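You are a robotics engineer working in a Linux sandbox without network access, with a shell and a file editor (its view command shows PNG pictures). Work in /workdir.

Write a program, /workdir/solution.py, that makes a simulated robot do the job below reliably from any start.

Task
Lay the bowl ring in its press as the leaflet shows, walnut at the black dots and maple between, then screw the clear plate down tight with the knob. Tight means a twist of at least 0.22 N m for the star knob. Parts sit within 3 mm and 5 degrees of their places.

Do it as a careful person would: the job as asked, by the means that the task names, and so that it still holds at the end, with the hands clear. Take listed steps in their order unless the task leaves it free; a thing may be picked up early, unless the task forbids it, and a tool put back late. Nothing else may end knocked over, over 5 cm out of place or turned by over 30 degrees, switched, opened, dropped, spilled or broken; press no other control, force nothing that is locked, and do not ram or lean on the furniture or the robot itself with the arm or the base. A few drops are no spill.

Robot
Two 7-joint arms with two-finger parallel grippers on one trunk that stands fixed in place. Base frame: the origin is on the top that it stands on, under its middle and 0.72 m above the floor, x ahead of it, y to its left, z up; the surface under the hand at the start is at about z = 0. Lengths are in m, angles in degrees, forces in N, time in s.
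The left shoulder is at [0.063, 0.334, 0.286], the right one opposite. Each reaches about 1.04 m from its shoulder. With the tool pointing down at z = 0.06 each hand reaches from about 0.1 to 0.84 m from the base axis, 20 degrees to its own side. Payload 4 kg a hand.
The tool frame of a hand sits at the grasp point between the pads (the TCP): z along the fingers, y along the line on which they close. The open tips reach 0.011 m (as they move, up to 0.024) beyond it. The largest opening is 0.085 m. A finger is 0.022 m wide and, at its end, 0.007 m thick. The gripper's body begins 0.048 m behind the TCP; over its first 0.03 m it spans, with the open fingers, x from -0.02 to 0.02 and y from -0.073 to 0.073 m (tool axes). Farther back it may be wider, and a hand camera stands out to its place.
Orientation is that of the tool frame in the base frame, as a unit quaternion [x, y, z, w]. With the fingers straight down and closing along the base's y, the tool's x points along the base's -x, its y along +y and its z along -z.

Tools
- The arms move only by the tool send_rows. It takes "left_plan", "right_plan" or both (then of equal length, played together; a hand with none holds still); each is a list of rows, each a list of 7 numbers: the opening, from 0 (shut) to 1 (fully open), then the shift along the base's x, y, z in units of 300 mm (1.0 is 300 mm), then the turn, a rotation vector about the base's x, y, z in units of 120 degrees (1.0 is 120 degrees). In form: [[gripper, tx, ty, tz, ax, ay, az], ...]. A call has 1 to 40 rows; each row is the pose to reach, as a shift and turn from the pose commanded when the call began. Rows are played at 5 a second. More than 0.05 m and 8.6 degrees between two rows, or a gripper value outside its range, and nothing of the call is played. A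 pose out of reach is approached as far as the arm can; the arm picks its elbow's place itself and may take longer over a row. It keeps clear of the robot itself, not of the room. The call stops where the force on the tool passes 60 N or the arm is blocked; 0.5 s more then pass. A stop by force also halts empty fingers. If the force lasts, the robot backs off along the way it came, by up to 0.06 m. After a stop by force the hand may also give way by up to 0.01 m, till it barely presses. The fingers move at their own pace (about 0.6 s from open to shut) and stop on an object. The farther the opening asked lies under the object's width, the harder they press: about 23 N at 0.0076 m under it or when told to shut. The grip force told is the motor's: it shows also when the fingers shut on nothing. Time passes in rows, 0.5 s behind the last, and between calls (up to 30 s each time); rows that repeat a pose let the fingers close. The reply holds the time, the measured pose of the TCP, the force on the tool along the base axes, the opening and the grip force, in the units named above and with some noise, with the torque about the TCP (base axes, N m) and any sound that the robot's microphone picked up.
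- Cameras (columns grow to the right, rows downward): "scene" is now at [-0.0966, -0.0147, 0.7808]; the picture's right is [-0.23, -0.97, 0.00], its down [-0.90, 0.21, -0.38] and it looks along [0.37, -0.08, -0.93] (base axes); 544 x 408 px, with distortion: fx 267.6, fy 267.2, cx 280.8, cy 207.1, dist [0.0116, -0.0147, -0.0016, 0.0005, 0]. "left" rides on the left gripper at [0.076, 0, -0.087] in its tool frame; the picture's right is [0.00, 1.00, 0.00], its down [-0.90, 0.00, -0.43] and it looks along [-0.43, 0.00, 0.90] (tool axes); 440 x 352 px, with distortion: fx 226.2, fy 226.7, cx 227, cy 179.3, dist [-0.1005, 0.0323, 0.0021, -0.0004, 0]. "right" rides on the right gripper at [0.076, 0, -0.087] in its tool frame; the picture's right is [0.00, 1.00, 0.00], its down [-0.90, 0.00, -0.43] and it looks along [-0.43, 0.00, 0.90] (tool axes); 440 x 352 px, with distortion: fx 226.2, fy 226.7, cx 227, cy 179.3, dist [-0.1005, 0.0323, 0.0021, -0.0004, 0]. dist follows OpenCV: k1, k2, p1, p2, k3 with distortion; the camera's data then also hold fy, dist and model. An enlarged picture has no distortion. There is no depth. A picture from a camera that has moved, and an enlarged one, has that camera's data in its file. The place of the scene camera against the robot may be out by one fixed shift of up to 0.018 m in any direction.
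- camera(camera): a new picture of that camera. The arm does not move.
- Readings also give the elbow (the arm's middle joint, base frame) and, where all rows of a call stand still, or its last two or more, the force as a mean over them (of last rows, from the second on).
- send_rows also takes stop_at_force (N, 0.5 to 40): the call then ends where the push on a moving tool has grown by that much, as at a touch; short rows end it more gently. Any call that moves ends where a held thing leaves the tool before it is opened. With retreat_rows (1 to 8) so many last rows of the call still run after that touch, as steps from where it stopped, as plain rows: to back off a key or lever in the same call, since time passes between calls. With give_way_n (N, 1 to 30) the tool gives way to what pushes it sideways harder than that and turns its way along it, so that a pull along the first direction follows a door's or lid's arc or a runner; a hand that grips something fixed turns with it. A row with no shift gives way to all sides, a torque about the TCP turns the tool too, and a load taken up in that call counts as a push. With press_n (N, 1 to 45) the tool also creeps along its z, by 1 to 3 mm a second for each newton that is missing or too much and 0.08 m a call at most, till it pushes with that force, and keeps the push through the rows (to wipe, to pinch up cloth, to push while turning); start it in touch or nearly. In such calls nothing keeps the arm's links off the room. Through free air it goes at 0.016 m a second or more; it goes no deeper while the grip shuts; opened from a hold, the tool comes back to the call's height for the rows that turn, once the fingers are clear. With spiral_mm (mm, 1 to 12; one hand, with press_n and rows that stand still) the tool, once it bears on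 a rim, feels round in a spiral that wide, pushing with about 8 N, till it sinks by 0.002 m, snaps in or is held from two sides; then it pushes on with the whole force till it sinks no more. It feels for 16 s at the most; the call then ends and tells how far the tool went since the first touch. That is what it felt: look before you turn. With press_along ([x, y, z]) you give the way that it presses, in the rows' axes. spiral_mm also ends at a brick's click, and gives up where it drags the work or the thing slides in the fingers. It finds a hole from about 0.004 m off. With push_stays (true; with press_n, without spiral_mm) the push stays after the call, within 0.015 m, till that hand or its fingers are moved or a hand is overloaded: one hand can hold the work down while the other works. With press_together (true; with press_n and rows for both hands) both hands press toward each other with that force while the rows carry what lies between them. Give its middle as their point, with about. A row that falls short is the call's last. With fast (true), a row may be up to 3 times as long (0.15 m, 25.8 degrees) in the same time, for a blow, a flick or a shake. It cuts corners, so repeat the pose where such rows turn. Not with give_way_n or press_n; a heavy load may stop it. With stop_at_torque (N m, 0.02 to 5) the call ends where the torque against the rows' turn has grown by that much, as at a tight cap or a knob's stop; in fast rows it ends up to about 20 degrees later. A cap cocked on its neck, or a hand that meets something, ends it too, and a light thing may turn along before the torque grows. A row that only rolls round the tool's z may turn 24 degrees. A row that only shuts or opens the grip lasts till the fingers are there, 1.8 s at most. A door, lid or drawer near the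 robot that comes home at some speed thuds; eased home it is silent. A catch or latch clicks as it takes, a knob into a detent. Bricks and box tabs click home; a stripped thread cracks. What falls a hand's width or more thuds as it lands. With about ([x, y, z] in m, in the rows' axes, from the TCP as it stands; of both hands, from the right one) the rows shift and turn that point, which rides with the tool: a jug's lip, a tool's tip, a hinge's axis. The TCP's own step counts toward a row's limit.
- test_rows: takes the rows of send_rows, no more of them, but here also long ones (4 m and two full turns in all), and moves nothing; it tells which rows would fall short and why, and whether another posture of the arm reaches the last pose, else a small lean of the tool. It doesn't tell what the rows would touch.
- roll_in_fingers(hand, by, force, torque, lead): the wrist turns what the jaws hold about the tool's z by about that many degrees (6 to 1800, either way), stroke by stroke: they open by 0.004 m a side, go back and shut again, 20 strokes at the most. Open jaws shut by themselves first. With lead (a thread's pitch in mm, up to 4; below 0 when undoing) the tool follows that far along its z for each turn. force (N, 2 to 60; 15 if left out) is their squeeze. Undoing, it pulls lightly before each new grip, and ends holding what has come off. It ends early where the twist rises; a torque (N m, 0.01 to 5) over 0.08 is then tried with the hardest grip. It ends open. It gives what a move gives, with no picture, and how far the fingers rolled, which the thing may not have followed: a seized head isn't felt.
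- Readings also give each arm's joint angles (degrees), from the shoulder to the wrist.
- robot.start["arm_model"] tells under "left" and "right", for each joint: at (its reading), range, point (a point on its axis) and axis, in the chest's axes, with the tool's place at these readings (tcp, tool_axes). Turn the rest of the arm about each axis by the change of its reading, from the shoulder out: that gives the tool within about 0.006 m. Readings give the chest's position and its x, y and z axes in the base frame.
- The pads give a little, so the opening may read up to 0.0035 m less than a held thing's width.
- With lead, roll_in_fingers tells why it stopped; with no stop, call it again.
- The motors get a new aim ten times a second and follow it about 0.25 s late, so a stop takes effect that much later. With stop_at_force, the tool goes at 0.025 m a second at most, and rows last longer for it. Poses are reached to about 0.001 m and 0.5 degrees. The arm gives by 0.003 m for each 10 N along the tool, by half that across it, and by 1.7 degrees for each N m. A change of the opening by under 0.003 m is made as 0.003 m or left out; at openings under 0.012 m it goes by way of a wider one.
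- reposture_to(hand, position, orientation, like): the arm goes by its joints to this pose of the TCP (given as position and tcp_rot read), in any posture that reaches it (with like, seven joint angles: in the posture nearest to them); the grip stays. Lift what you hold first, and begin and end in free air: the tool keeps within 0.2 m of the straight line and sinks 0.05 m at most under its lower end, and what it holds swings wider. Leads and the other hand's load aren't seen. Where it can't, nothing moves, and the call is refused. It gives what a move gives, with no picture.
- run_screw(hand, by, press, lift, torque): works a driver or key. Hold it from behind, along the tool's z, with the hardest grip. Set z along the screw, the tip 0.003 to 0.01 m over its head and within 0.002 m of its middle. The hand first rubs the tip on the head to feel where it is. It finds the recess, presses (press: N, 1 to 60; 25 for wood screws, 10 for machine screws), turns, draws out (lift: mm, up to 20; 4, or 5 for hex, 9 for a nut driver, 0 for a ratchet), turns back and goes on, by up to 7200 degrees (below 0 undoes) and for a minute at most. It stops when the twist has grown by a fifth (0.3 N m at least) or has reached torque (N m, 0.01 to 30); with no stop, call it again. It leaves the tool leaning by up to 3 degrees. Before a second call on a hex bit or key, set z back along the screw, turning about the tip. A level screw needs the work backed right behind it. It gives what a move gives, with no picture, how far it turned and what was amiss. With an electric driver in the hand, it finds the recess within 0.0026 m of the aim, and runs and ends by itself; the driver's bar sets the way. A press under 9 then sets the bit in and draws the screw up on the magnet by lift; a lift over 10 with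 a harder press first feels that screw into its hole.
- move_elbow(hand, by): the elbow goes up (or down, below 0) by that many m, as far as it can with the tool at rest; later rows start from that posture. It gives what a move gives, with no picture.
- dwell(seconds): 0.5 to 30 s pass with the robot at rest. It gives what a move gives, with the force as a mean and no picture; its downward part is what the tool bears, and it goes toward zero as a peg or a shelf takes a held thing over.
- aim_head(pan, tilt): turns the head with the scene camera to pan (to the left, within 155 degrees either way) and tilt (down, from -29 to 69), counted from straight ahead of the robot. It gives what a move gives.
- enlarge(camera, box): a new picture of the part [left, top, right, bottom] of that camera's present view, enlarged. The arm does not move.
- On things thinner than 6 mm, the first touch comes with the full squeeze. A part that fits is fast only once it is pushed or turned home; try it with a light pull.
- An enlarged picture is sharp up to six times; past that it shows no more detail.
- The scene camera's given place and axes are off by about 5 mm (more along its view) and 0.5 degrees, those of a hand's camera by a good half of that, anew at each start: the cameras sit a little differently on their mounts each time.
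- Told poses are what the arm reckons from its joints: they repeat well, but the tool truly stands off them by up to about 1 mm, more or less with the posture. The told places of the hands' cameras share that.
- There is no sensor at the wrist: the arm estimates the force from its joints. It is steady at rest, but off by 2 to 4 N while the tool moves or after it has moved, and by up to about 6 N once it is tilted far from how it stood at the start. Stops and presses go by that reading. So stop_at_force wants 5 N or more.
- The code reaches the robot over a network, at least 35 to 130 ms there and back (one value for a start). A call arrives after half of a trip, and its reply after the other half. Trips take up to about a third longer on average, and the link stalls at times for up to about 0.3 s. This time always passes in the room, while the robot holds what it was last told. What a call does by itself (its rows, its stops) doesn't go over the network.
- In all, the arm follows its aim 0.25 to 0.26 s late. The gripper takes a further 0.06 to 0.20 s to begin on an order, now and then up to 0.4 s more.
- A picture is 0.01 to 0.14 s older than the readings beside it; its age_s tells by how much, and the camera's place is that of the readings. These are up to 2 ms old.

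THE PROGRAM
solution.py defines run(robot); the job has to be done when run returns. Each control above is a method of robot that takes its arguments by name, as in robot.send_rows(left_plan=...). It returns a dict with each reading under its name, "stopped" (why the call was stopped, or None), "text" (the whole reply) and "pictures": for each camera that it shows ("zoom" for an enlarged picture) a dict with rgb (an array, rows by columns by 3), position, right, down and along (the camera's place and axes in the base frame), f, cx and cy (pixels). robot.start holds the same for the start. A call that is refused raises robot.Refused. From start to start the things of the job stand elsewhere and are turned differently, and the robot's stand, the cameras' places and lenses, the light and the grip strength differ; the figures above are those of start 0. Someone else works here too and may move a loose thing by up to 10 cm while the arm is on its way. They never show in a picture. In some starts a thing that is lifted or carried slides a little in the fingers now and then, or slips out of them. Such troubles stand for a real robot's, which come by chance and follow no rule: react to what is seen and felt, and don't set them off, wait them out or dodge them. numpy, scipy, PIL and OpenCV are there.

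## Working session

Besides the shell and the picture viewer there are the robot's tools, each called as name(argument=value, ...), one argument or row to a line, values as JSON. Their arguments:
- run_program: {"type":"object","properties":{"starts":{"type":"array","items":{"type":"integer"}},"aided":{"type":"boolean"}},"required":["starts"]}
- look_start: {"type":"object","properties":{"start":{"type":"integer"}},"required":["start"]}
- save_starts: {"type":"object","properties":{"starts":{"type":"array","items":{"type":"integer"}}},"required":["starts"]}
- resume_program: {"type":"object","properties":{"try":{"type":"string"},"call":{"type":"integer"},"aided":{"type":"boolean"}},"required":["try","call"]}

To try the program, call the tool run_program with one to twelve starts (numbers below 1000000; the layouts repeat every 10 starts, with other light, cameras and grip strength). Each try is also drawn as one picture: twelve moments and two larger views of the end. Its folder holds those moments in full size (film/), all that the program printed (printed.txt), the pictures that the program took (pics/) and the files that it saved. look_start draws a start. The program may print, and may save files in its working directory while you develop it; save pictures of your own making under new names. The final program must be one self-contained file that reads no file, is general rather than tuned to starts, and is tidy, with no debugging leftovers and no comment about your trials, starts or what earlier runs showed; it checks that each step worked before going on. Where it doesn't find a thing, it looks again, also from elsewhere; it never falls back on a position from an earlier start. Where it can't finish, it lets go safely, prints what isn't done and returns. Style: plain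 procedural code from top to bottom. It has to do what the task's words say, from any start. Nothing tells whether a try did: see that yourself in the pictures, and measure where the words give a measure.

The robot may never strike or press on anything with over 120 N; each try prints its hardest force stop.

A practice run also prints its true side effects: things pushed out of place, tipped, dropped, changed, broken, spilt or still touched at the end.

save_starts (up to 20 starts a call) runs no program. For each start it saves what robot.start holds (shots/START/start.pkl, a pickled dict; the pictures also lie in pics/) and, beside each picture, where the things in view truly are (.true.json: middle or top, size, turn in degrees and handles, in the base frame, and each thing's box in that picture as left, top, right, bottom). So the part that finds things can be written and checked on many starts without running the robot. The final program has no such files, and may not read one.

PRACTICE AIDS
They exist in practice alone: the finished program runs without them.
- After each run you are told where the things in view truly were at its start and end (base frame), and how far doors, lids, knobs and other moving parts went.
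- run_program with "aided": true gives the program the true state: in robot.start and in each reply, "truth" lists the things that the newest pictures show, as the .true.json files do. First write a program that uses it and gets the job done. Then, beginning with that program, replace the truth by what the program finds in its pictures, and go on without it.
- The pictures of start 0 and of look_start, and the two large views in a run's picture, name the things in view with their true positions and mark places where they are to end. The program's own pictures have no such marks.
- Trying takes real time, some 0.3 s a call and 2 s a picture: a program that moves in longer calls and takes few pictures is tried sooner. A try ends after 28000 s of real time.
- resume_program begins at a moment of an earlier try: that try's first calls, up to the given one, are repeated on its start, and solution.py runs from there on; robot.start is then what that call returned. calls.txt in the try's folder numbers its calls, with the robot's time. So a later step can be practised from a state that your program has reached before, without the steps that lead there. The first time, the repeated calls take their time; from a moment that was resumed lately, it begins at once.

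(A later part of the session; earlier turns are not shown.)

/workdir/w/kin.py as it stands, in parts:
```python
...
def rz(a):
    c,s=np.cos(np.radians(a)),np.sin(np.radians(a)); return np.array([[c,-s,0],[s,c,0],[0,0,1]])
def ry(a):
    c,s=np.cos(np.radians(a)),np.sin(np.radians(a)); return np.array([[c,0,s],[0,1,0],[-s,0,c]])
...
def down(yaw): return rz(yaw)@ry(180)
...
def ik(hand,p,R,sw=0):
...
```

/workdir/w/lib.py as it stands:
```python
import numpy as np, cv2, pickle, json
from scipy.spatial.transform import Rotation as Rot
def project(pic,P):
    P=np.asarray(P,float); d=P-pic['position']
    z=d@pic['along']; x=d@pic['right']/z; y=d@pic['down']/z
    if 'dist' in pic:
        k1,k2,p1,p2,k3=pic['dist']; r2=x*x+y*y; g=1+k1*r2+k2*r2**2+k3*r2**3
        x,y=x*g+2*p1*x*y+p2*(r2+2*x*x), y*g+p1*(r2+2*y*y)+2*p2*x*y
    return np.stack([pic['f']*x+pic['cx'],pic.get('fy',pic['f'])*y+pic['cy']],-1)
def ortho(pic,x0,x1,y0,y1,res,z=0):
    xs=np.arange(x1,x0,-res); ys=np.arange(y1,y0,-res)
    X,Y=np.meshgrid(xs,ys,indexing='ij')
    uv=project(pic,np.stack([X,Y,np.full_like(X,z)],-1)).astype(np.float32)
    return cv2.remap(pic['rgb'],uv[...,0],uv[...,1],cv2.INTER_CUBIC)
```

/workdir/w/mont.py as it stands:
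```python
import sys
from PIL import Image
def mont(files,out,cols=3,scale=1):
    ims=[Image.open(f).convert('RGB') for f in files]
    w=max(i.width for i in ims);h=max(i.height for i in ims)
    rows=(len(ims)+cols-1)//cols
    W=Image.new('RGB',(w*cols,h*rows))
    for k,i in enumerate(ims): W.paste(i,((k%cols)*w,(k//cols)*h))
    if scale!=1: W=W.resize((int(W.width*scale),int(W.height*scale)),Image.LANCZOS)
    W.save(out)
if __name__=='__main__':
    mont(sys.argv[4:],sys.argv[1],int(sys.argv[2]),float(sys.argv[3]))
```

run_program(
  starts=[15],
  aided=true,
)

```text
start 15: the program ran to its end; ended at 34 s after 26 calls; force stops 0; side effects: none; picture: runs/006_start15/film.png
truly, at the start (base frame, m): walnut segment middle [0.454, 0.139, 0.011], turned 50.0 degrees; maple segment middle [0.16, -0.042, 0.011], turned -91.0 degrees; walnut segment middle [0.446, -0.12, 0.011], turned -165.0 degrees; maple segment middle [0.135, 0.232, 0.011], turned 1.0 degrees; walnut segment middle [0.319, 0.309, 0.011], turned 18.0 degrees; maple segment middle [0.109, -0.115, 0.011], turned -87.0 degrees; walnut segment middle [0.357, 0.035, 0.011], turned 149.0 degrees; maple segment middle [0.154, 0.165, 0.011], turned -129.0 degrees; press plate middle [0.356, 0.444, 0.014], turned 109.0 degrees; star knob middle [0.454, 0.02, 0.012], turned 125.0 degrees; bowl ring leaflet middle [0.622, 0.121, 0.133], turned -96.0 degrees; long walnut strip middle [0.57, 0.65, 0.011], turned -22.0 degrees
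truly, at the end (base frame, m): walnut segment middle [0.454, 0.139, 0.011], turned 50.0 degrees; maple segment middle [0.16, -0.042, 0.011], turned -91.0 degrees; walnut segment middle [0.446, -0.12, 0.011], turned -165.0 degrees; maple segment middle [0.135, 0.232, 0.011], turned 1.0 degrees; walnut segment middle [0.319, 0.309, 0.011], turned 18.0 degrees; maple segment middle [0.109, -0.115, 0.011], turned -87.0 degrees; walnut segment middle [0.357, 0.035, 0.011], turned 149.0 degrees; maple segment middle [0.154, 0.165, 0.011], turned -129.0 degrees; press plate middle [0.356, 0.444, 0.014], turned 109.0 degrees; star knob middle [0.454, 0.02, 0.012], turned 125.0 degrees; bowl ring leaflet middle [0.622, 0.121, 0.133], turned -96.0 degrees; long walnut strip middle [0.57, 0.65, 0.011], turned -22.0 degrees
go None [0.2888, 0.1503, 0.1577] [63.1, 37.7, -2.3, 81.2, 1.7, 61.1, 114.3] 2.0
zoom None None None None
go None [0.304, 0.177, 0.158] [70.9, 41.5, 12.5, 74.2, -9.0, 65.3, 62.4] 4.6
zoom None None None None
go None [0.3355, 0.1779, 0.1579] [74.8, 44.9, 26.8, 70.5, -20.0, 69.2, 12.2] 7.2
zoom None None None None
go None [0.3522, 0.1495, 0.1586] [79.9, 45.3, 41.1, 75.6, -29.8, 69.6, -37.4] 9.7
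zoom None None None None
go None [0.3355, 0.1225, 0.1576] [88.5, 46.5, 56.4, 83.4, -40.0, 71.4, -87.0] 12.3
zoom None None None None
go None [0.3048, 0.1248, 0.1594] [75.3, 24.3, 17.1, 113.9, -19.3, 18.2, 15.6] 16.4
zoom None None None None
go None [0.2153, 0.1499, 0.114] [102.4, 41.2, 15.1, 98.8, 35.6, 47.5, 63.2] 20.7
zoom None None None None
zoom None None None None
zoom None None None None
go None [0.2673, 0.0589, 0.1153] [112.4, 42.2, 72.4, 140.4, 65.7, -43.7, 106.3] 24.1
zoom None None None None
zoom None None None None
go None [0.3969, -0.0007, 0.0822] [99.8, 48.8, 63.1, 132.0, 60.7, -24.2, 76.4] 26.1
zoom None None None None
go None [0.4747, 0.0272, 0.1029] [53.4, 61.7, 42.6, 55.5, 142.4, -94.4, 1.5] 29.8
zoom None None None None
go None [0.3001, 0.3, 0.2007] [96.2, 38.8, 39.3, 90.4, 140.0, -26.7, 20.5] 32.5
go None [0.3196, 0.3454, 0.1075] [79.3, 48.4, 18.9, 84.5, 132.3, -18.4, 40.9] 33.9
zoom None None None None
```

```bash
cd /workdir; python3 w/mont.py w/a.png 4 0.95 $(ls runs/006_start15/pics/*zoom.png | tail -8)
```

```text
(no output)
```

View /workdir/w/a.png

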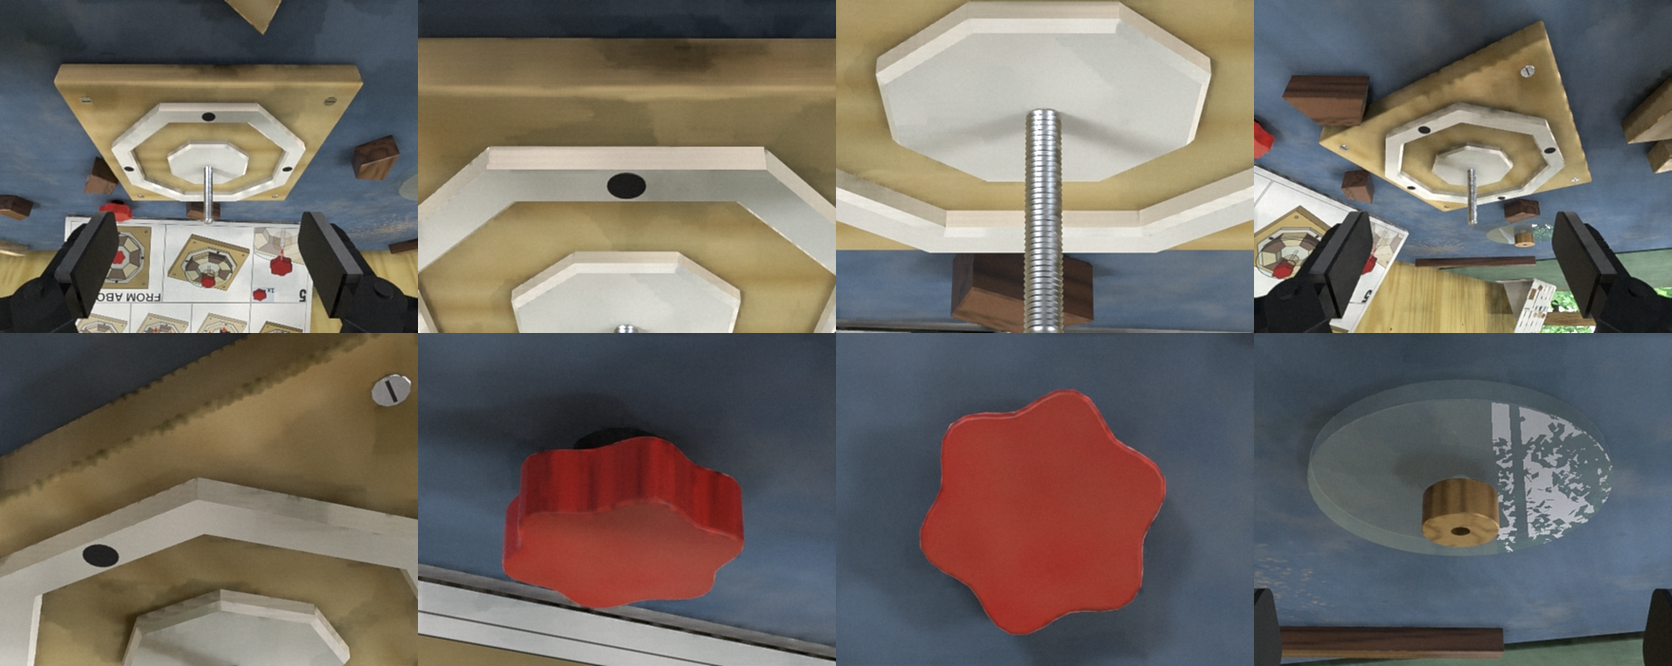

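```bash
cd /workdir; cat > w/geo.py <<'EOF'
import sys; sys.path.insert(0,'w')
from lib import *
from scipy.optimize import least_squares
from scipy.ndimage import map_coordinates, gaussian_filter
L=pickle.load(open('runs/006_start15/log.pkl','rb'))
V=[(r['pictures']['zoom'],Rot.from_quat(r['st']['right_tcp_rot']).as_matrix()) for t,r in L if t=='zoom']
def corr(pic,R,e):
    Q=Rot.from_rotvec(R@e[3:6]).as_matrix(); p=dict(pic)
    p['position']=pic['position']+R@e[:3]
    for k in('right','down','along'): p[k]=Q@pic[k]
    p['f']=pic['f']*(1+e[6])
    return p
def dots(x):
    a=np.radians(x[3]+np.arange(4)*90); return np.c_[x[0]+x[4]*np.cos(a),x[1]+x[4]*np.sin(a),np.full(4,x[2])]
x0=np.array([0.32,0.15,0.024,0,0.073])
obs=[]
for i in [0,1,2,3,4,5,6,9]:
    pic,R=V[i]; g=pic['rgb'].astype(float).mean(2)
    n,lab,stt,cen=cv2.connectedComponentsWithStats((pic['rgb'].max(2)<62).astype(np.uint8))
    for k,uv in enumerate(project(pic,dots(x0))):
        d=np.linalg.norm(cen-uv,axis=1); d[(stt[:,4]<20)|(stt[:,4]>400)]=99; j=d.argmin()
        if d[j]<12:
            m=cv2.dilate((lab==j).astype(np.uint8),np.ones((5,5)))>0
            w=np.clip((np.percentile(g[m],85)*0.9-g)/(np.percentile(g[m],85)*0.9-g[lab==j].mean()),0,1)*m
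            Y,X=np.mgrid[:g.shape[0],:g.shape[1]]
            obs.append((i,k,np.array([(w*X).sum(),(w*Y).sum()])/w.sum()))
for usef in (0,1):
    def res(x):
        e=x[5:].copy(); e[6]*=usef
        return np.concatenate([project(corr(*V[i],e),dots(x)[k])-uv for i,k,uv in obs]+[x[5:]*1])
    s=least_squares(res,np.r_[x0,np.zeros(7)],x_scale=[1,1,1,500,1,1,1,1,3,3,3,3])
    print(len(obs),s.x[:5].round(5),(s.x[5:8]*1000).round(2),np.degrees(s.x[8:11]).round(3),s.x[11],'rms',np.sqrt((s.fun**2).mean()))
    if not usef: s0=s
print(s0.fun[:-7].reshape(-1,2).round(1).tolist())
e=s0.x[5:].copy(); e[6]=0
pickle.dump(([corr(p,R,e) for p,R in V],s0.x),open('w/geo.pkl','wb'))
EOF
python3 w/geo.py
```

```text
15 [  0.28159   0.15607   0.12023 -15.23407   0.31107] [ 196.5   208.21 -869.18] [ 5.613  7.042 15.957] 0.0 rms 2.3683554520529744
15 [  0.28129   0.15615   0.12233 -15.33331   0.31312] [ 191.72  205.57 -855.68] [ 5.585  7.036 16.072] -0.021731127740760643 rms 2.3678364066663145
[[-0.6, 1.4], [-0.8, -0.4], [3.1, -4.4], [1.2, 2.6], [1.1, -0.6], [3.5, -4.2], [-2.5, 2.6], [-6.3, 5.3], [1.4, -0.1], [2.9, -2.9], [0.1, -2.0], [1.9, 0.9], [-4.7, 1.3], [-1.3, 0.3], [0.5, 0.1]]
```

```bash
cd /workdir; sed -i 's/pic\[.rgb.\].max(2)<62/(pic["rgb"].max(2)<75)\&(np.ptp(pic["rgb"],axis=2)<20)/; s/d\[j\]<12/d[j]<20/' w/geo.py; cat >> w/geo.py <<'EOF'
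ims=[]
for i in [0,1,2,3,4,5,6,9]:
    im=V[i][0]['rgb'].copy()
    for uv in project(V[i][0],dots(x0)): cv2.circle(im,tuple(uv.round().astype(int).tolist()),2,(255,0,0),-1)
    for j,k,uv in obs:
        if j==i: cv2.circle(im,tuple(uv.round().astype(int).tolist()),2,(0,255,0),-1)
    ims.append(im)
cv2.imwrite('w/a.png',np.vstack([np.hstack(ims[:4]),np.hstack(ims[4:])])[...,::-1])
EOF
python3 w/geo.py
```

```text
30 [0.311   0.1508  0.02572 0.12373 0.05929] [-24.32   2.58  36.65] [0.616 1.577 0.037] 0.0 rms 1.404090419066619
30 [0.31101 0.1508  0.02569 0.13726 0.05919] [-24.14   2.58  36.34] [0.621 1.566 0.025] 0.003788738504419493 rms 1.4040252318474695
[[0.8, 1.4], [0.6, 0.1], [-0.2, 0.0], [0.7, 0.2], [0.6, 0.7], [-0.6, -0.3], [0.8, 0.0], [0.5, 0.9], [-0.2, -0.8], [0.3, -0.7], [0.5, 0.1], [0.6, 0.8], [-0.5, 0.4], [0.5, 0.7], [0.5, 1.8], [0.3, 0.8], [0.3, -0.1], [0.4, 1.1], [0.7, 0.8], [-0.7, -0.4], [-0.6, -0.9], [0.3, -0.3], [-0.2, -1.2], [-0.1, -0.7], [-7.6, -6.8], [0.8, 1.2], [-0.8, -0.8], [1.7, 1.0], [-0.2, 0.6], [0.2, 0.1]]
```

```bash
cd /workdir; cat > w/geo.py <<'EOF'
import sys; sys.path.insert(0,'w')
from lib import *
from scipy.optimize import least_squares
def load(f):
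    return [list(r['pictures'].values())[0] for t,r in pickle.load(open(f,'rb')) if t in('zoom','cam')]
def corr(pic,e):
    R=np.c_[pic['right'],pic['down'],pic['along']]
    Q=Rot.from_rotvec(R@e[3:6]).as_matrix(); p=dict(pic)
    p['position']=pic['position']+R@e[:3]
    for k in('right','down','along'): p[k]=Q@pic[k]
    return p
def dots(x):
    a=np.radians(x[3]+np.arange(4)*90); return np.c_[x[0]+x[4]*np.cos(a),x[1]+x[4]*np.sin(a),np.full(4,x[2])]
sets=[(load('runs/006_start15/log.pkl'),[0,1,2,3,4,5,6,7,9,10],(0.311,0.151)),(load('runs/004_start5/log.pkl'),range(7),(0.311,0.151)),(load('runs/005_start3/log.pkl'),[0,1,2,3,6],(0.161,0.201))]
OBS=[]
for V,ids,c in sets:
    x0=np.array([*c,0.025,0,0.071]); obs=[]
    for i in ids:
        pic=V[i]; g=pic['rgb'].astype(float).mean(2)
        n,lab,stt,cen=cv2.connectedComponentsWithStats(((pic["rgb"].max(2)<75)&(np.ptp(pic["rgb"],axis=2)<20)).astype(np.uint8))
        for k,uv in enumerate(project(pic,dots(x0))):
            d=np.linalg.norm(cen-uv,axis=1); d[(stt[:,4]<20)|(stt[:,4]>1400)]=99; j=d.argmin()
            if d[j]<pic['f']*0.04 and 15<uv[1]<337:
                m=cv2.dilate((lab==j).astype(np.uint8),np.ones((5,5)))>0
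                hi=np.percentile(g[m],90)*0.85
                w=np.clip((hi-g)/(hi-g[lab==j].mean()*1.2),0,1)*m
                Y,X=np.mgrid[:g.shape[0],:g.shape[1]]
                obs.append((i,k,np.array([(w*X).sum(),(w*Y).sum()])/w.sum()))
    OBS.append(obs)
def res(x):
    out=[]
    for s,(V,ids,c) in enumerate(sets):
        y=x[2+9*s:11+9*s]; D=dots([y[0],y[1],x[0],y[2],x[1]])
        out+=[project(corr(V[i],y[3:]),D[k])-uv for i,k,uv in OBS[s]]+[y[3:6]/0.003*0.5,y[6:]/0.005*0.5]
    return np.concatenate(out)
x=np.r_[0.025,0.071,np.concatenate([np.r_[c,np.zeros(7)] for V,i,c in sets])]
s=least_squares(res,x,x_scale='jac',loss='soft_l1')
if __name__=='__main__':
  print(s.x[:2],[len(o) for o in OBS],np.median(abs(s.fun)))
  for k in range(3):
    y=s.x[2+9*k:11+9*k]; print(y[:3].round(5),(y[3:6]*1000).round(2),np.degrees(y[6:]).round(2))
  pickle.dump([([corr(p,s.x[5+9*k:11+9*k]) for p in sets[k][0]],s.x[2+9*k:5+9*k]) for k in range(3)],open('w/geo.pkl','wb'))
EOF
python3 w/geo.py
```

```text
[0.02488186 0.0721025 ] [31, 23, 19] 0.16808261559280624
[ 0.30924  0.15065 -0.21852] [ 0.38 -0.58  1.35] [-0.1   0.11  0.07]
[ 0.30957  0.14932 -0.326  ] [-1.76 -0.31  1.37] [0.17 0.02 0.03]
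[ 0.1609   0.2004  -0.08462] [ 0.5  -1.9   1.39] [ 0.07 -0.12 -0.09]
```

```bash
cd /workdir; cat > w/geo2.py <<'EOF'
import sys; sys.path.insert(0,'w')
from lib import *
from scipy.ndimage import map_coordinates, gaussian_filter1d
from scipy.signal import find_peaks
from PIL import Image, ImageDraw
G=pickle.load(open('w/geo.pkl','rb'))
V,c=G[0]
# rays in the (radial, z) plane for edges seen on the sides of the octagon
im=Image.new('RGB',(1700,1000),'white'); dr=ImageDraw.Draw(im)
px=lambda r,z:((r-0.025)*20000+50,900-z*20000)
for r in range(25,106,1): dr.line([px(r/1e3,-0.002),px(r/1e3,0.04)],fill=(170,170,255) if r%5==0 else (235,235,255)); 
for r in range(25,106,5): dr.text(px(r/1e3,-0.003),str(r),fill='black')
for z in range(0,41): dr.line([px(0.025,z/1e3),px(0.105,z/1e3)],fill=(170,170,255) if z%5==0 else (235,235,255))
for z in range(0,41,5): dr.text(px(0.024,z/1e3),str(z),fill='black')
for i in (0,3,5,6,7,8,10):
    pic=V[i]
    for a in range(0,360,45):
        if a%90 and i not in(5,10): continue
        n=np.array([np.cos(np.radians(a+c[2])),np.sin(np.radians(a+c[2])),0]); t=np.array([-n[1],n[0],0])
        r=np.arange(0.0,0.16,0.0001); C=np.array([c[0],c[1],0.022])
        P=C+r[:,None,None]*n+np.r_[-0.012:-0.007:6j,0.007:0.012:6j][None,:,None]*t
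        uv=project(pic,P); ok=((uv>2)&(uv<[437,349])).all((1,2))
        prof=np.stack([map_coordinates(pic['rgb'][...,k].astype(float),[uv[...,1],uv[...,0]],order=1).mean(1) for k in range(3)],1)
        g=np.linalg.norm(gaussian_filter1d(prof,2,axis=0,order=1),axis=1)*ok
        pk,_=find_peaks(g,height=1.2,prominence=1.0)
        cr=(pic['position']-C)@n; cz=pic['position'][2]
        for j in pk:
            f=lambda z:r[j]+(z-0.022)*(cr-r[j])/(cz-0.022)
            dr.line([px(f(-0.002),-0.002),px(f(0.03),0.03)],fill='red' if i in(7,8,10) else 'green')
im.save('w/a.png')
EOF
python3 w/geo2.py
```

```text
(no output)
```

View /workdir/w/a.png

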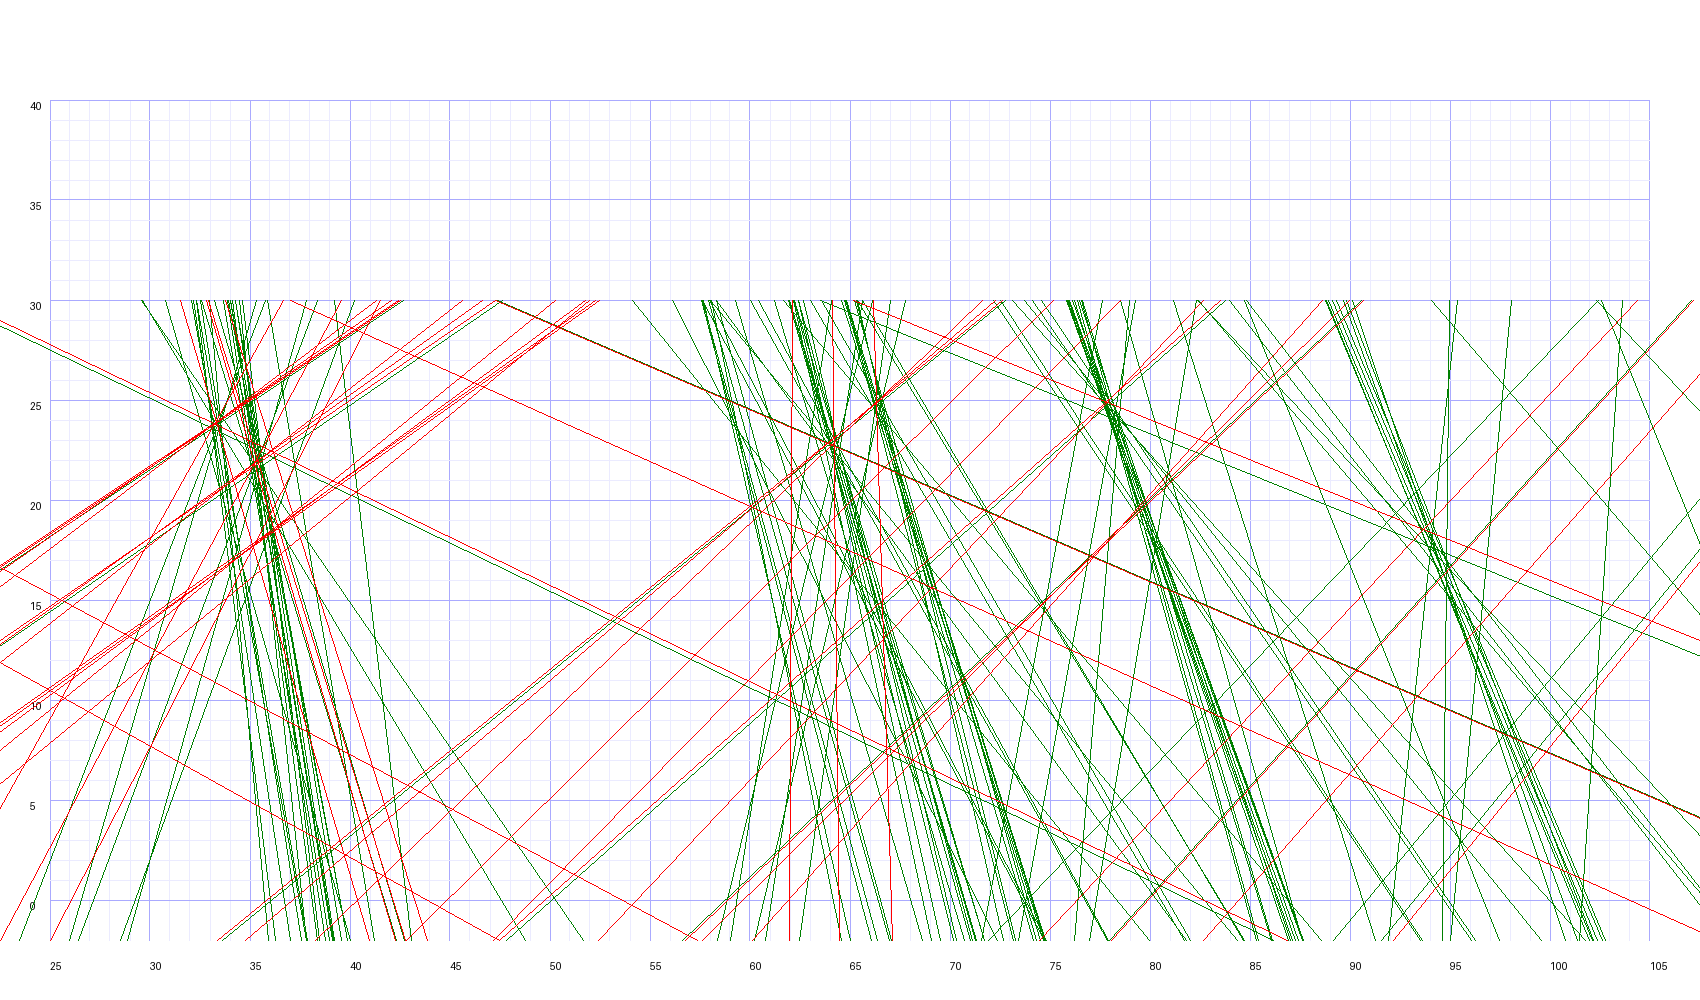

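```bash
cd /workdir; cat > w/geo3.py <<'EOF'
import sys; sys.path.insert(0,'w')
from lib import *
G=pickle.load(open('w/geo.pkl','rb'))
V,c=G[0]
def ring(cx,cy,r,z,n=90,f=None):
    a=np.linspace(0,2*np.pi,n); rr=r if f is None else f(a)
    return np.c_[cx+rr*np.cos(a),cy+rr*np.sin(a),np.full(n,z)]
def show(i,rings,box,S):
    im=cv2.resize(V[i]['rgb'],None,fx=S,fy=S,interpolation=cv2.INTER_CUBIC)
    for P in rings:
        for uv in (project(V[i],P)+0.5)*S-0.5: cv2.circle(im,tuple(uv.round().astype(int).tolist()),0,(0,255,0),-1)
    return cv2.resize(im[box[1]*S:box[3]*S,box[0]*S:box[2]*S],(550,440),interpolation=cv2.INTER_NEAREST)
star=lambda a:0.0205+0.002*np.cos(6*(a-np.radians(125)))
kx,ky=0.454,0.02; px,py=0.356,0.444
rod=[ring(c[0],c[1],0.004,z,24) for z in(0.024,0.07,0.08)]
kn=[ring(kx,ky,0,z,f=star) for z in(0.01,0.023)]+[ring(kx,ky,0.011,0)]
pl=[ring(px,py,0.071,0,200),ring(px,py,0.071,0.008,200),ring(px,py,0.017,0.008),ring(px,py,0.017,0.028),ring(px,py,0.0045,0.028,20)]
ims=[show(6,rod,(165,160,275,248),5),show(0,rod,(165,160,275,248),5),show(11,kn,(60,60,380,316),2),show(12,kn,(0,0,440,352),1),show(13,pl,(30,10,400,306),2),show(13,pl,(160,140,275,232),4)]
cv2.imwrite('w/a.png',np.vstack([np.hstack(ims[:3]),np.hstack(ims[3:])])[...,::-1])
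EOF
python3 w/geo3.py
```

```text
(no output)
```

View /workdir/w/a.png

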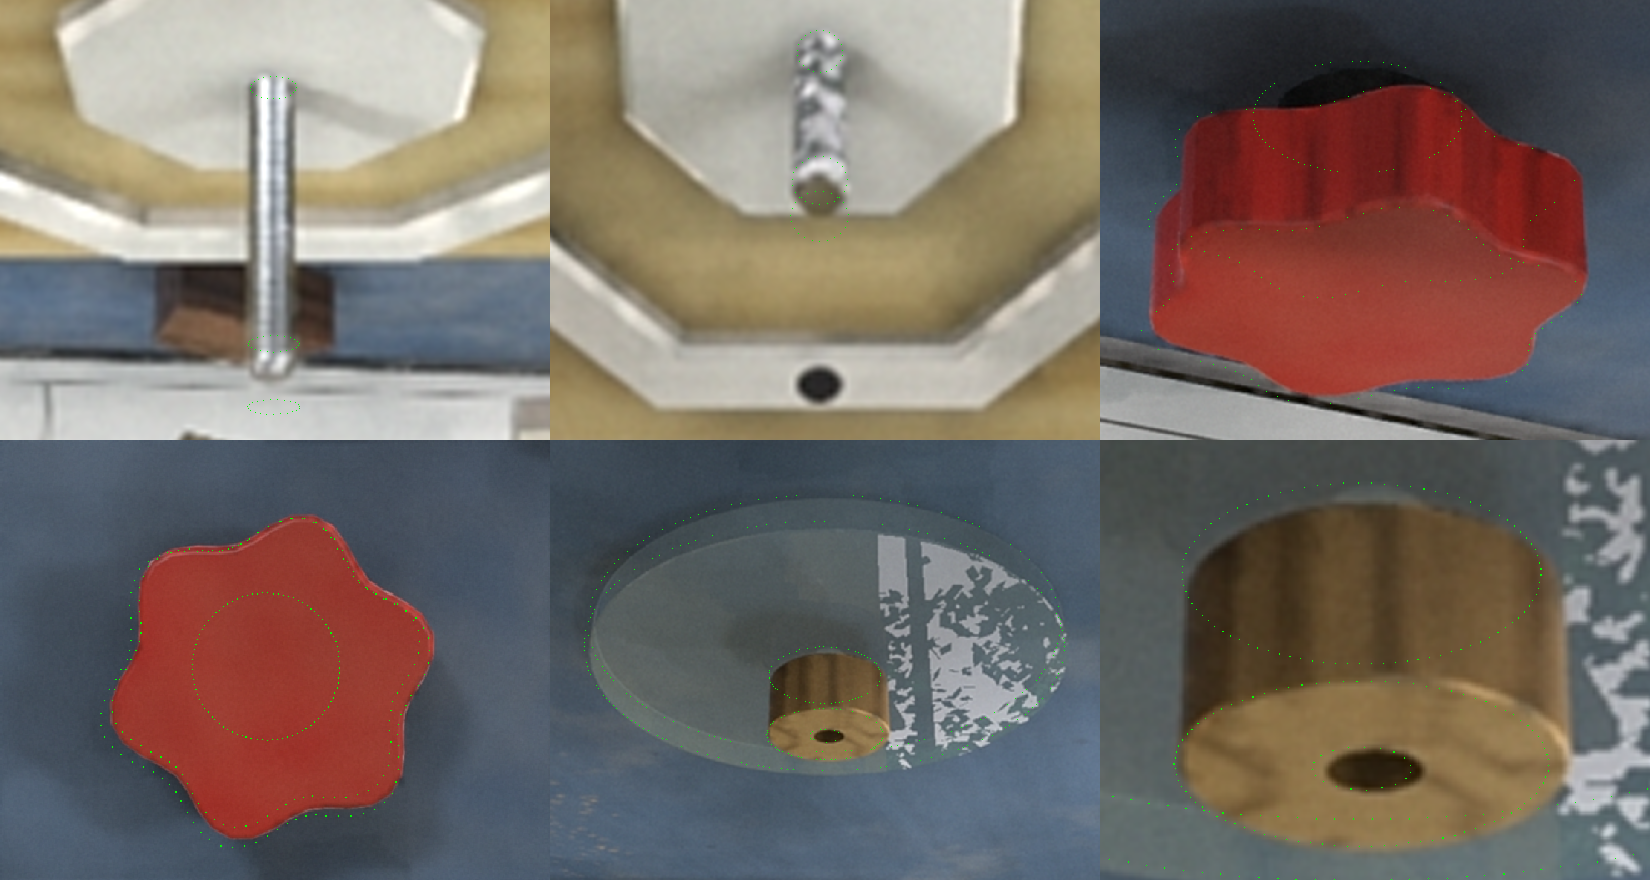

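```bash
cd /workdir; cat > w/body.py <<'EOF'
LOG=[]
def run(robot):
    st=dict(robot.start)
    def keep(r,tag):
        st.update(r); r=dict(r); r['st']={k:v for k,v in st.items() if k.startswith(('left','right'))}; LOG.append((tag,r)); 
        print(tag,r.get('stopped'),r.get('right_position'),r.get('right_joint angles'),r.get('time_s'))
        return r
    def rep(hand,p,R,sw=0):
        q=ik(hand,p,R,sw); print('want',np.round(q,1))
        try:
            r=keep(robot.reposture_to(hand=hand,position=list(map(float,p)),orientation=Rot.from_matrix(R).as_quat().tolist(),like=q.tolist()),'rep')
        except robot.Refused as e: print('refused',e)
    def go(hand,p,R,g=1.0,**kw):
        p0=np.array(st[hand+'_position']);R0=Rot.from_quat(st[hand+'_tcp_rot'])
        d=np.array(p)-p0; w=(Rot.from_matrix(R)*R0.inv()).as_rotvec(degrees=True)
        n=int(max(2,np.ceil(np.linalg.norm(d)/0.04),np.ceil(np.linalg.norm(w)/8)))
        rows=[[g,*(d*k/n/0.3),*(w*k/n/120)] for k in range(1,n+1)]
        rows+=[rows[-1]]*3
        return keep(robot.send_rows(**{hand+'_plan':rows},**kw),'go')
    def zoom(hand,z=2,c=(227,179)):
        keep(robot.enlarge(camera=hand,box=[c[0]-220/z,c[1]-176/z,c[0]+220/z,c[1]+176/z]),'zoom')
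    rep('right',[0.25,-0.1,0.12],down(0))
    go('right',[0.25,-0.1,0.12],down(0),0.45)
    # left camera looks toward -y
    rep('left',[0.27,0.2,0.2],rz(90)@ry(55)@down(0)); keep(robot.camera(camera='left'),'cam'); zoom('left',2)
    rep('right',[0.25,-0.1,0.12],down(90)); zoom('left',2)
    rep('right',[0.25,-0.5,0.2],down(90))
    rep('left',[0.12,0.15,0.2],rz(60)@ry(45)@down(0)); keep(robot.camera(camera='left'),'cam')
    rep('left',[0.45,0.4,0.25],rz(90)@ry(55)@down(0)); keep(robot.camera(camera='left'),'cam')
    keep(robot.camera(camera='scene'),'cam'); 
    keep(robot.enlarge(camera='scene',box=[220,220,360,330]),'zoom')
    pickle.dump(LOG,open('log.pkl','wb'))
EOF
cat w/kin.py w/body.py > solution.py
```

```text
(no output)
```

run_program(
  starts=[0],
  aided=true,
)

```text
start 0: the program ran to its end; ended at 37 s after 14 calls; force stops 1, the hardest at 65 N; side effects: none; picture: runs/007_start0/film.png
truly, at the start (base frame, m): walnut segment middle [0.196, -0.292, 0.011], turned 161.0 degrees; walnut segment middle [0.061, -0.243, 0.011], turned 77.0 degrees; maple segment middle [0.131, 0.01, 0.011], turned 30.0 degrees; walnut segment middle [0.208, -0.005, 0.011], turned 155.0 degrees; maple segment middle [0.36, -0.16, 0.011], turned -85.0 degrees; walnut segment middle [0.313, -0.268, 0.011], turned 72.0 degrees; maple segment middle [0.283, 0.102, 0.011], turned -153.0 degrees; press plate middle [0.197, 0.231, 0.014], turned -89.0 degrees; long maple strip middle [0.46, -0.65, 0.011], turned 18.0 degrees; bowl ring leaflet middle [0.528, -0.143, 0.133], turned -102.0 degrees
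truly, at the end (base frame, m): walnut segment middle [0.196, -0.292, 0.011], turned 161.0 degrees; maple segment middle [0.214, -0.507, 0.011], turned 78.0 degrees; walnut segment middle [0.061, -0.243, 0.011], turned 77.0 degrees; maple segment middle [0.131, 0.01, 0.011], turned 30.0 degrees; walnut segment middle [0.208, -0.005, 0.011], turned 155.0 degrees; walnut segment middle [0.313, -0.268, 0.011], turned 72.0 degrees; press plate middle [0.197, 0.231, 0.014], turned -89.0 degrees; star knob middle [0.146, -0.403, 0.012], turned -71.0 degrees; bowl ring leaflet middle [0.309, 0.011, 0.063], turned -84.0 degrees; long maple strip middle [0.46, -0.65, 0.011], turned 18.0 degrees; long walnut strip middle [0.47, 0.35, 0.011], turned -22.0 degrees
want [ 50.4  16.7   0.  128.9   0.   34.4 129.6]
rep stopped (right hand): the force on the tool passed its limit at 65 N (the readings are from after the stop); the commanded pose is now the measured one [0.3582, -0.1361, 0.1738] [39.8, 12.0, 7.2, 121.7, -0.8, 39.1, 82.8] 10.6
go None [0.2508, -0.1003, 0.1187] [40.9, 18.1, -11.9, 127.8, 7.1, 35.7, 122.0] 14.1
want [-30.5  21.2   0.  141.9 -51.4  64.7 163.8]
rep stopped (left hand): the arm was blocked; the commanded pose is now the measured one [0.2504, -0.1007, 0.1192] [40.9, 17.9, -11.9, 127.9, 7.1, 35.7, 122.1] 15.9
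cam None None None None
zoom None None None None
want [  50.4   16.7    0.   128.9   -0.    34.4 -140.4]
rep None [0.25, -0.0998, 0.1202] [52.5, 16.6, 2.8, 129.1, -1.5, 34.3, -138.6] 29.9
zoom None None None None
want [-41.8   1.3  -0.  127.4  -0.   51.2 -48.2]
rep None [0.25, -0.5001, 0.2002] [-29.2, 1.0, 13.3, 127.8, -0.4, 51.3, -47.2] 35.4
want [ -3.2   5.3   0.  150.1 -42.5  61.2 156.6]
refused it found no way there; nothing moved
cam None None None None
want [-39.7  37.7   0.   89.8 -39.2  93.8 142.3]
rep stopped (left hand): the arm was blocked (forearm on something outside); the commanded pose is now the measured one [0.2504, -0.4998, 0.2001] [-29.1, 1.1, 13.3, 127.7, -0.4, 51.3, -47.3] 36.7
cam None None None None
cam None None None None
zoom None None None None
```

```bash
cd /workdir; python3 w/mont.py w/a.png 4 0.8 $(ls runs/007_start0/pics/*.png | tail -7) runs/007_start0/film/02*
```

```text
(no output)
```

View /workdir/w/a.png

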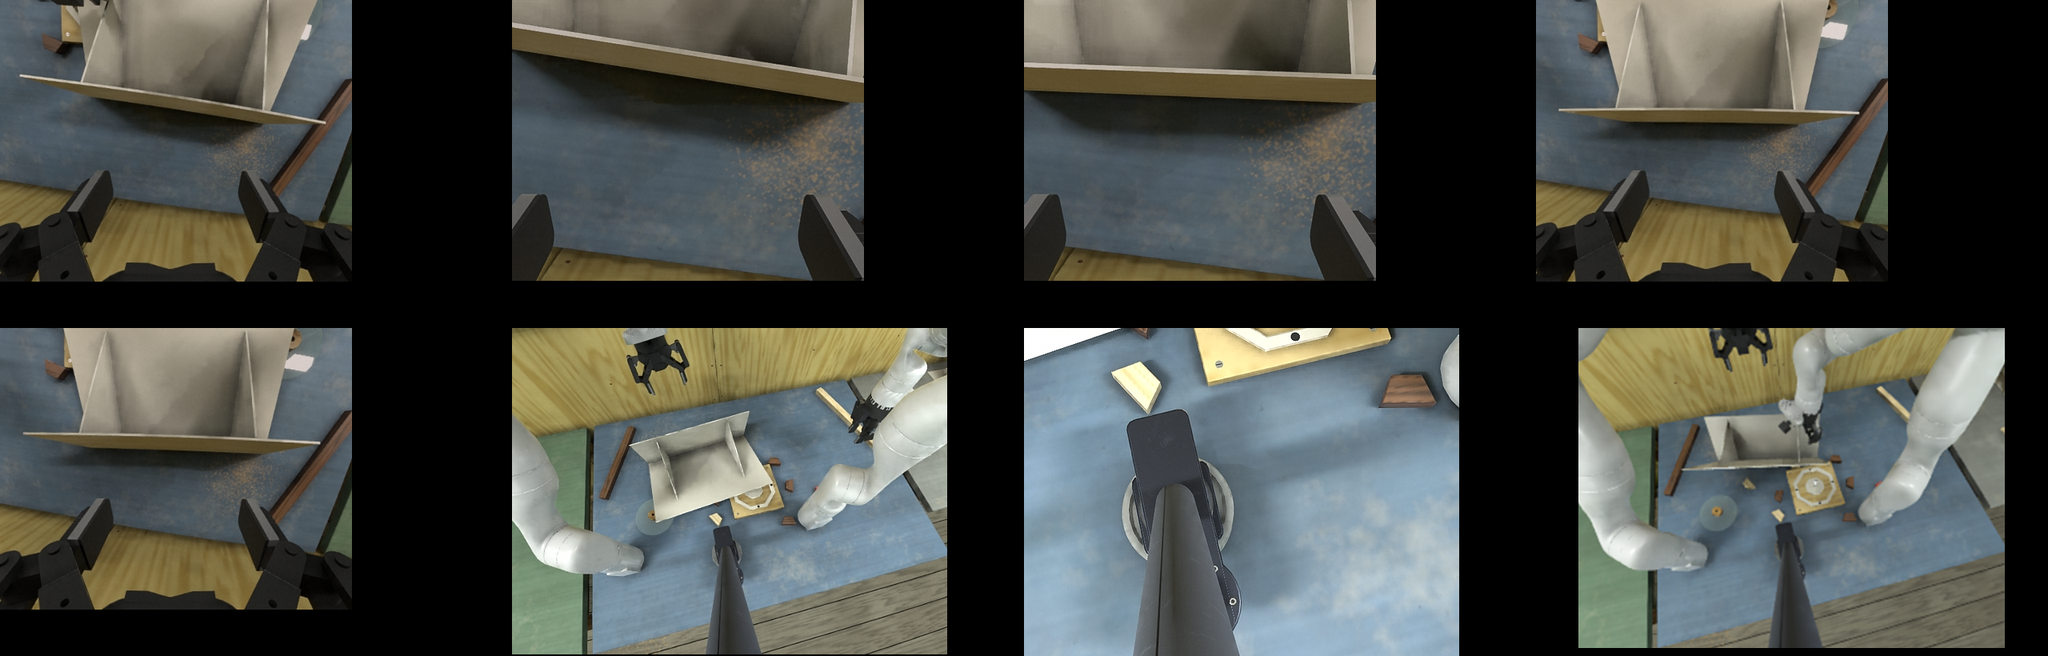

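```bash
cd /workdir; python3 - <<'EOF'
import pickle
for t,r in pickle.load(open('runs/007_start0/log.pkl','rb')):
    if t=='rep': print(r['left_position'],r['left_tcp_rot'],r['left_joint angles'],r['left_elbow'],r['left_ft_force'])
EOF
cat > w/body.py <<'EOF'
LOG=[]
def run(robot):
    for pan,tilt in ((0,0),(-60,10),(60,10),(0,35),(130,30),(-130,30)):
        r=robot.aim_head(pan=pan,tilt=tilt); print(r['time_s'],list(r['pictures']))
        r=robot.camera(camera='scene'); LOG.append(('cam',r)); print(r['pictures']['scene']['position'])
    pickle.dump(LOG,open('log.pkl','wb'))
EOF
cat w/kin.py w/body.py > solution.py
```

```text
[0.4601, -0.0023, 0.3772] [-0.001, 1.0, 0.0, -0.001] [39.4, 29.7, -0.5, 53.8, 0.2, 96.6, 140.2] [0.225, 0.202, 0.6509] [-0.3, 0.3, -0.1]
[0.4476, 0.0504, 0.3299] [-0.055, 0.995, -0.029, -0.083] [29.6, 27.7, -1.5, 66.7, -7.3, 91.7, 142.8] [0.2329, 0.2381, 0.658] [-1.1, 0.9, -2.4]
[0.4478, 0.0502, 0.33] [-0.055, 0.995, -0.028, -0.082] [29.6, 27.7, -1.6, 66.6, -7.3, 91.7, 142.8] [0.2329, 0.2381, 0.658] [-0.5, 0.5, -0.5]
[0.4478, 0.0502, 0.3299] [-0.055, 0.995, -0.028, -0.082] [29.6, 27.7, -1.6, 66.6, -7.3, 91.7, 142.8] [0.2329, 0.2381, 0.658] [-0.4, 0.5, -0.5]
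[0.4496, 0.0554, 0.3325] [-0.065, 0.994, -0.034, -0.087] [28.5, 27.5, -1.6, 66.6, -8.0, 92.0, 142.7] [0.233, 0.2421, 0.6591] [-0.5, -0.1, -0.5]
```

run_program(
  starts=[0],
  aided=true,
)

```text
start 0: the program ran to its end; ended at 15 s after 12 calls; force stops 0; side effects: none; picture: runs/008_start0/film.png
truly, at the start (base frame, m): walnut segment middle [0.196, -0.292, 0.011], turned 161.0 degrees; walnut segment middle [0.061, -0.243, 0.011], turned 77.0 degrees; maple segment middle [0.131, 0.01, 0.011], turned 30.0 degrees; walnut segment middle [0.208, -0.005, 0.011], turned 155.0 degrees; maple segment middle [0.36, -0.16, 0.011], turned -85.0 degrees; walnut segment middle [0.313, -0.268, 0.011], turned 72.0 degrees; maple segment middle [0.283, 0.102, 0.011], turned -153.0 degrees; press plate middle [0.197, 0.231, 0.014], turned -89.0 degrees; long maple strip middle [0.46, -0.65, 0.011], turned 18.0 degrees; bowl ring leaflet middle [0.528, -0.143, 0.133], turned -102.0 degrees
truly, at the end (base frame, m): maple segment middle [0.36, -0.16, 0.011], turned -85.0 degrees; walnut segment middle [0.313, -0.268, 0.011], turned 72.0 degrees; maple segment middle [0.283, 0.102, 0.011], turned -153.0 degrees; press plate middle [0.197, 0.231, 0.014], turned -89.0 degrees; long maple strip middle [0.46, -0.65, 0.011], turned 18.0 degrees; bowl ring leaflet middle [0.528, -0.143, 0.133], turned -102.0 degrees
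1.8 []
[-0.0484 -0.      0.8995]
3.7 []
[-0.1029 -0.0989  0.8802]
6.2 []
[-0.1027  0.0988  0.8802]
8.1 []
[-5.430e-02  2.000e-04  8.312e-01]
10.7 []
[-0.23    0.0837  0.8408]
14.8 []
[-0.23   -0.0837  0.8409]
```

```bash
cd /workdir; python3 w/mont.py w/a.png 3 1 $(ls runs/008_start0/pics/*scene.png | tail -6)
```

```text
(no output)
```

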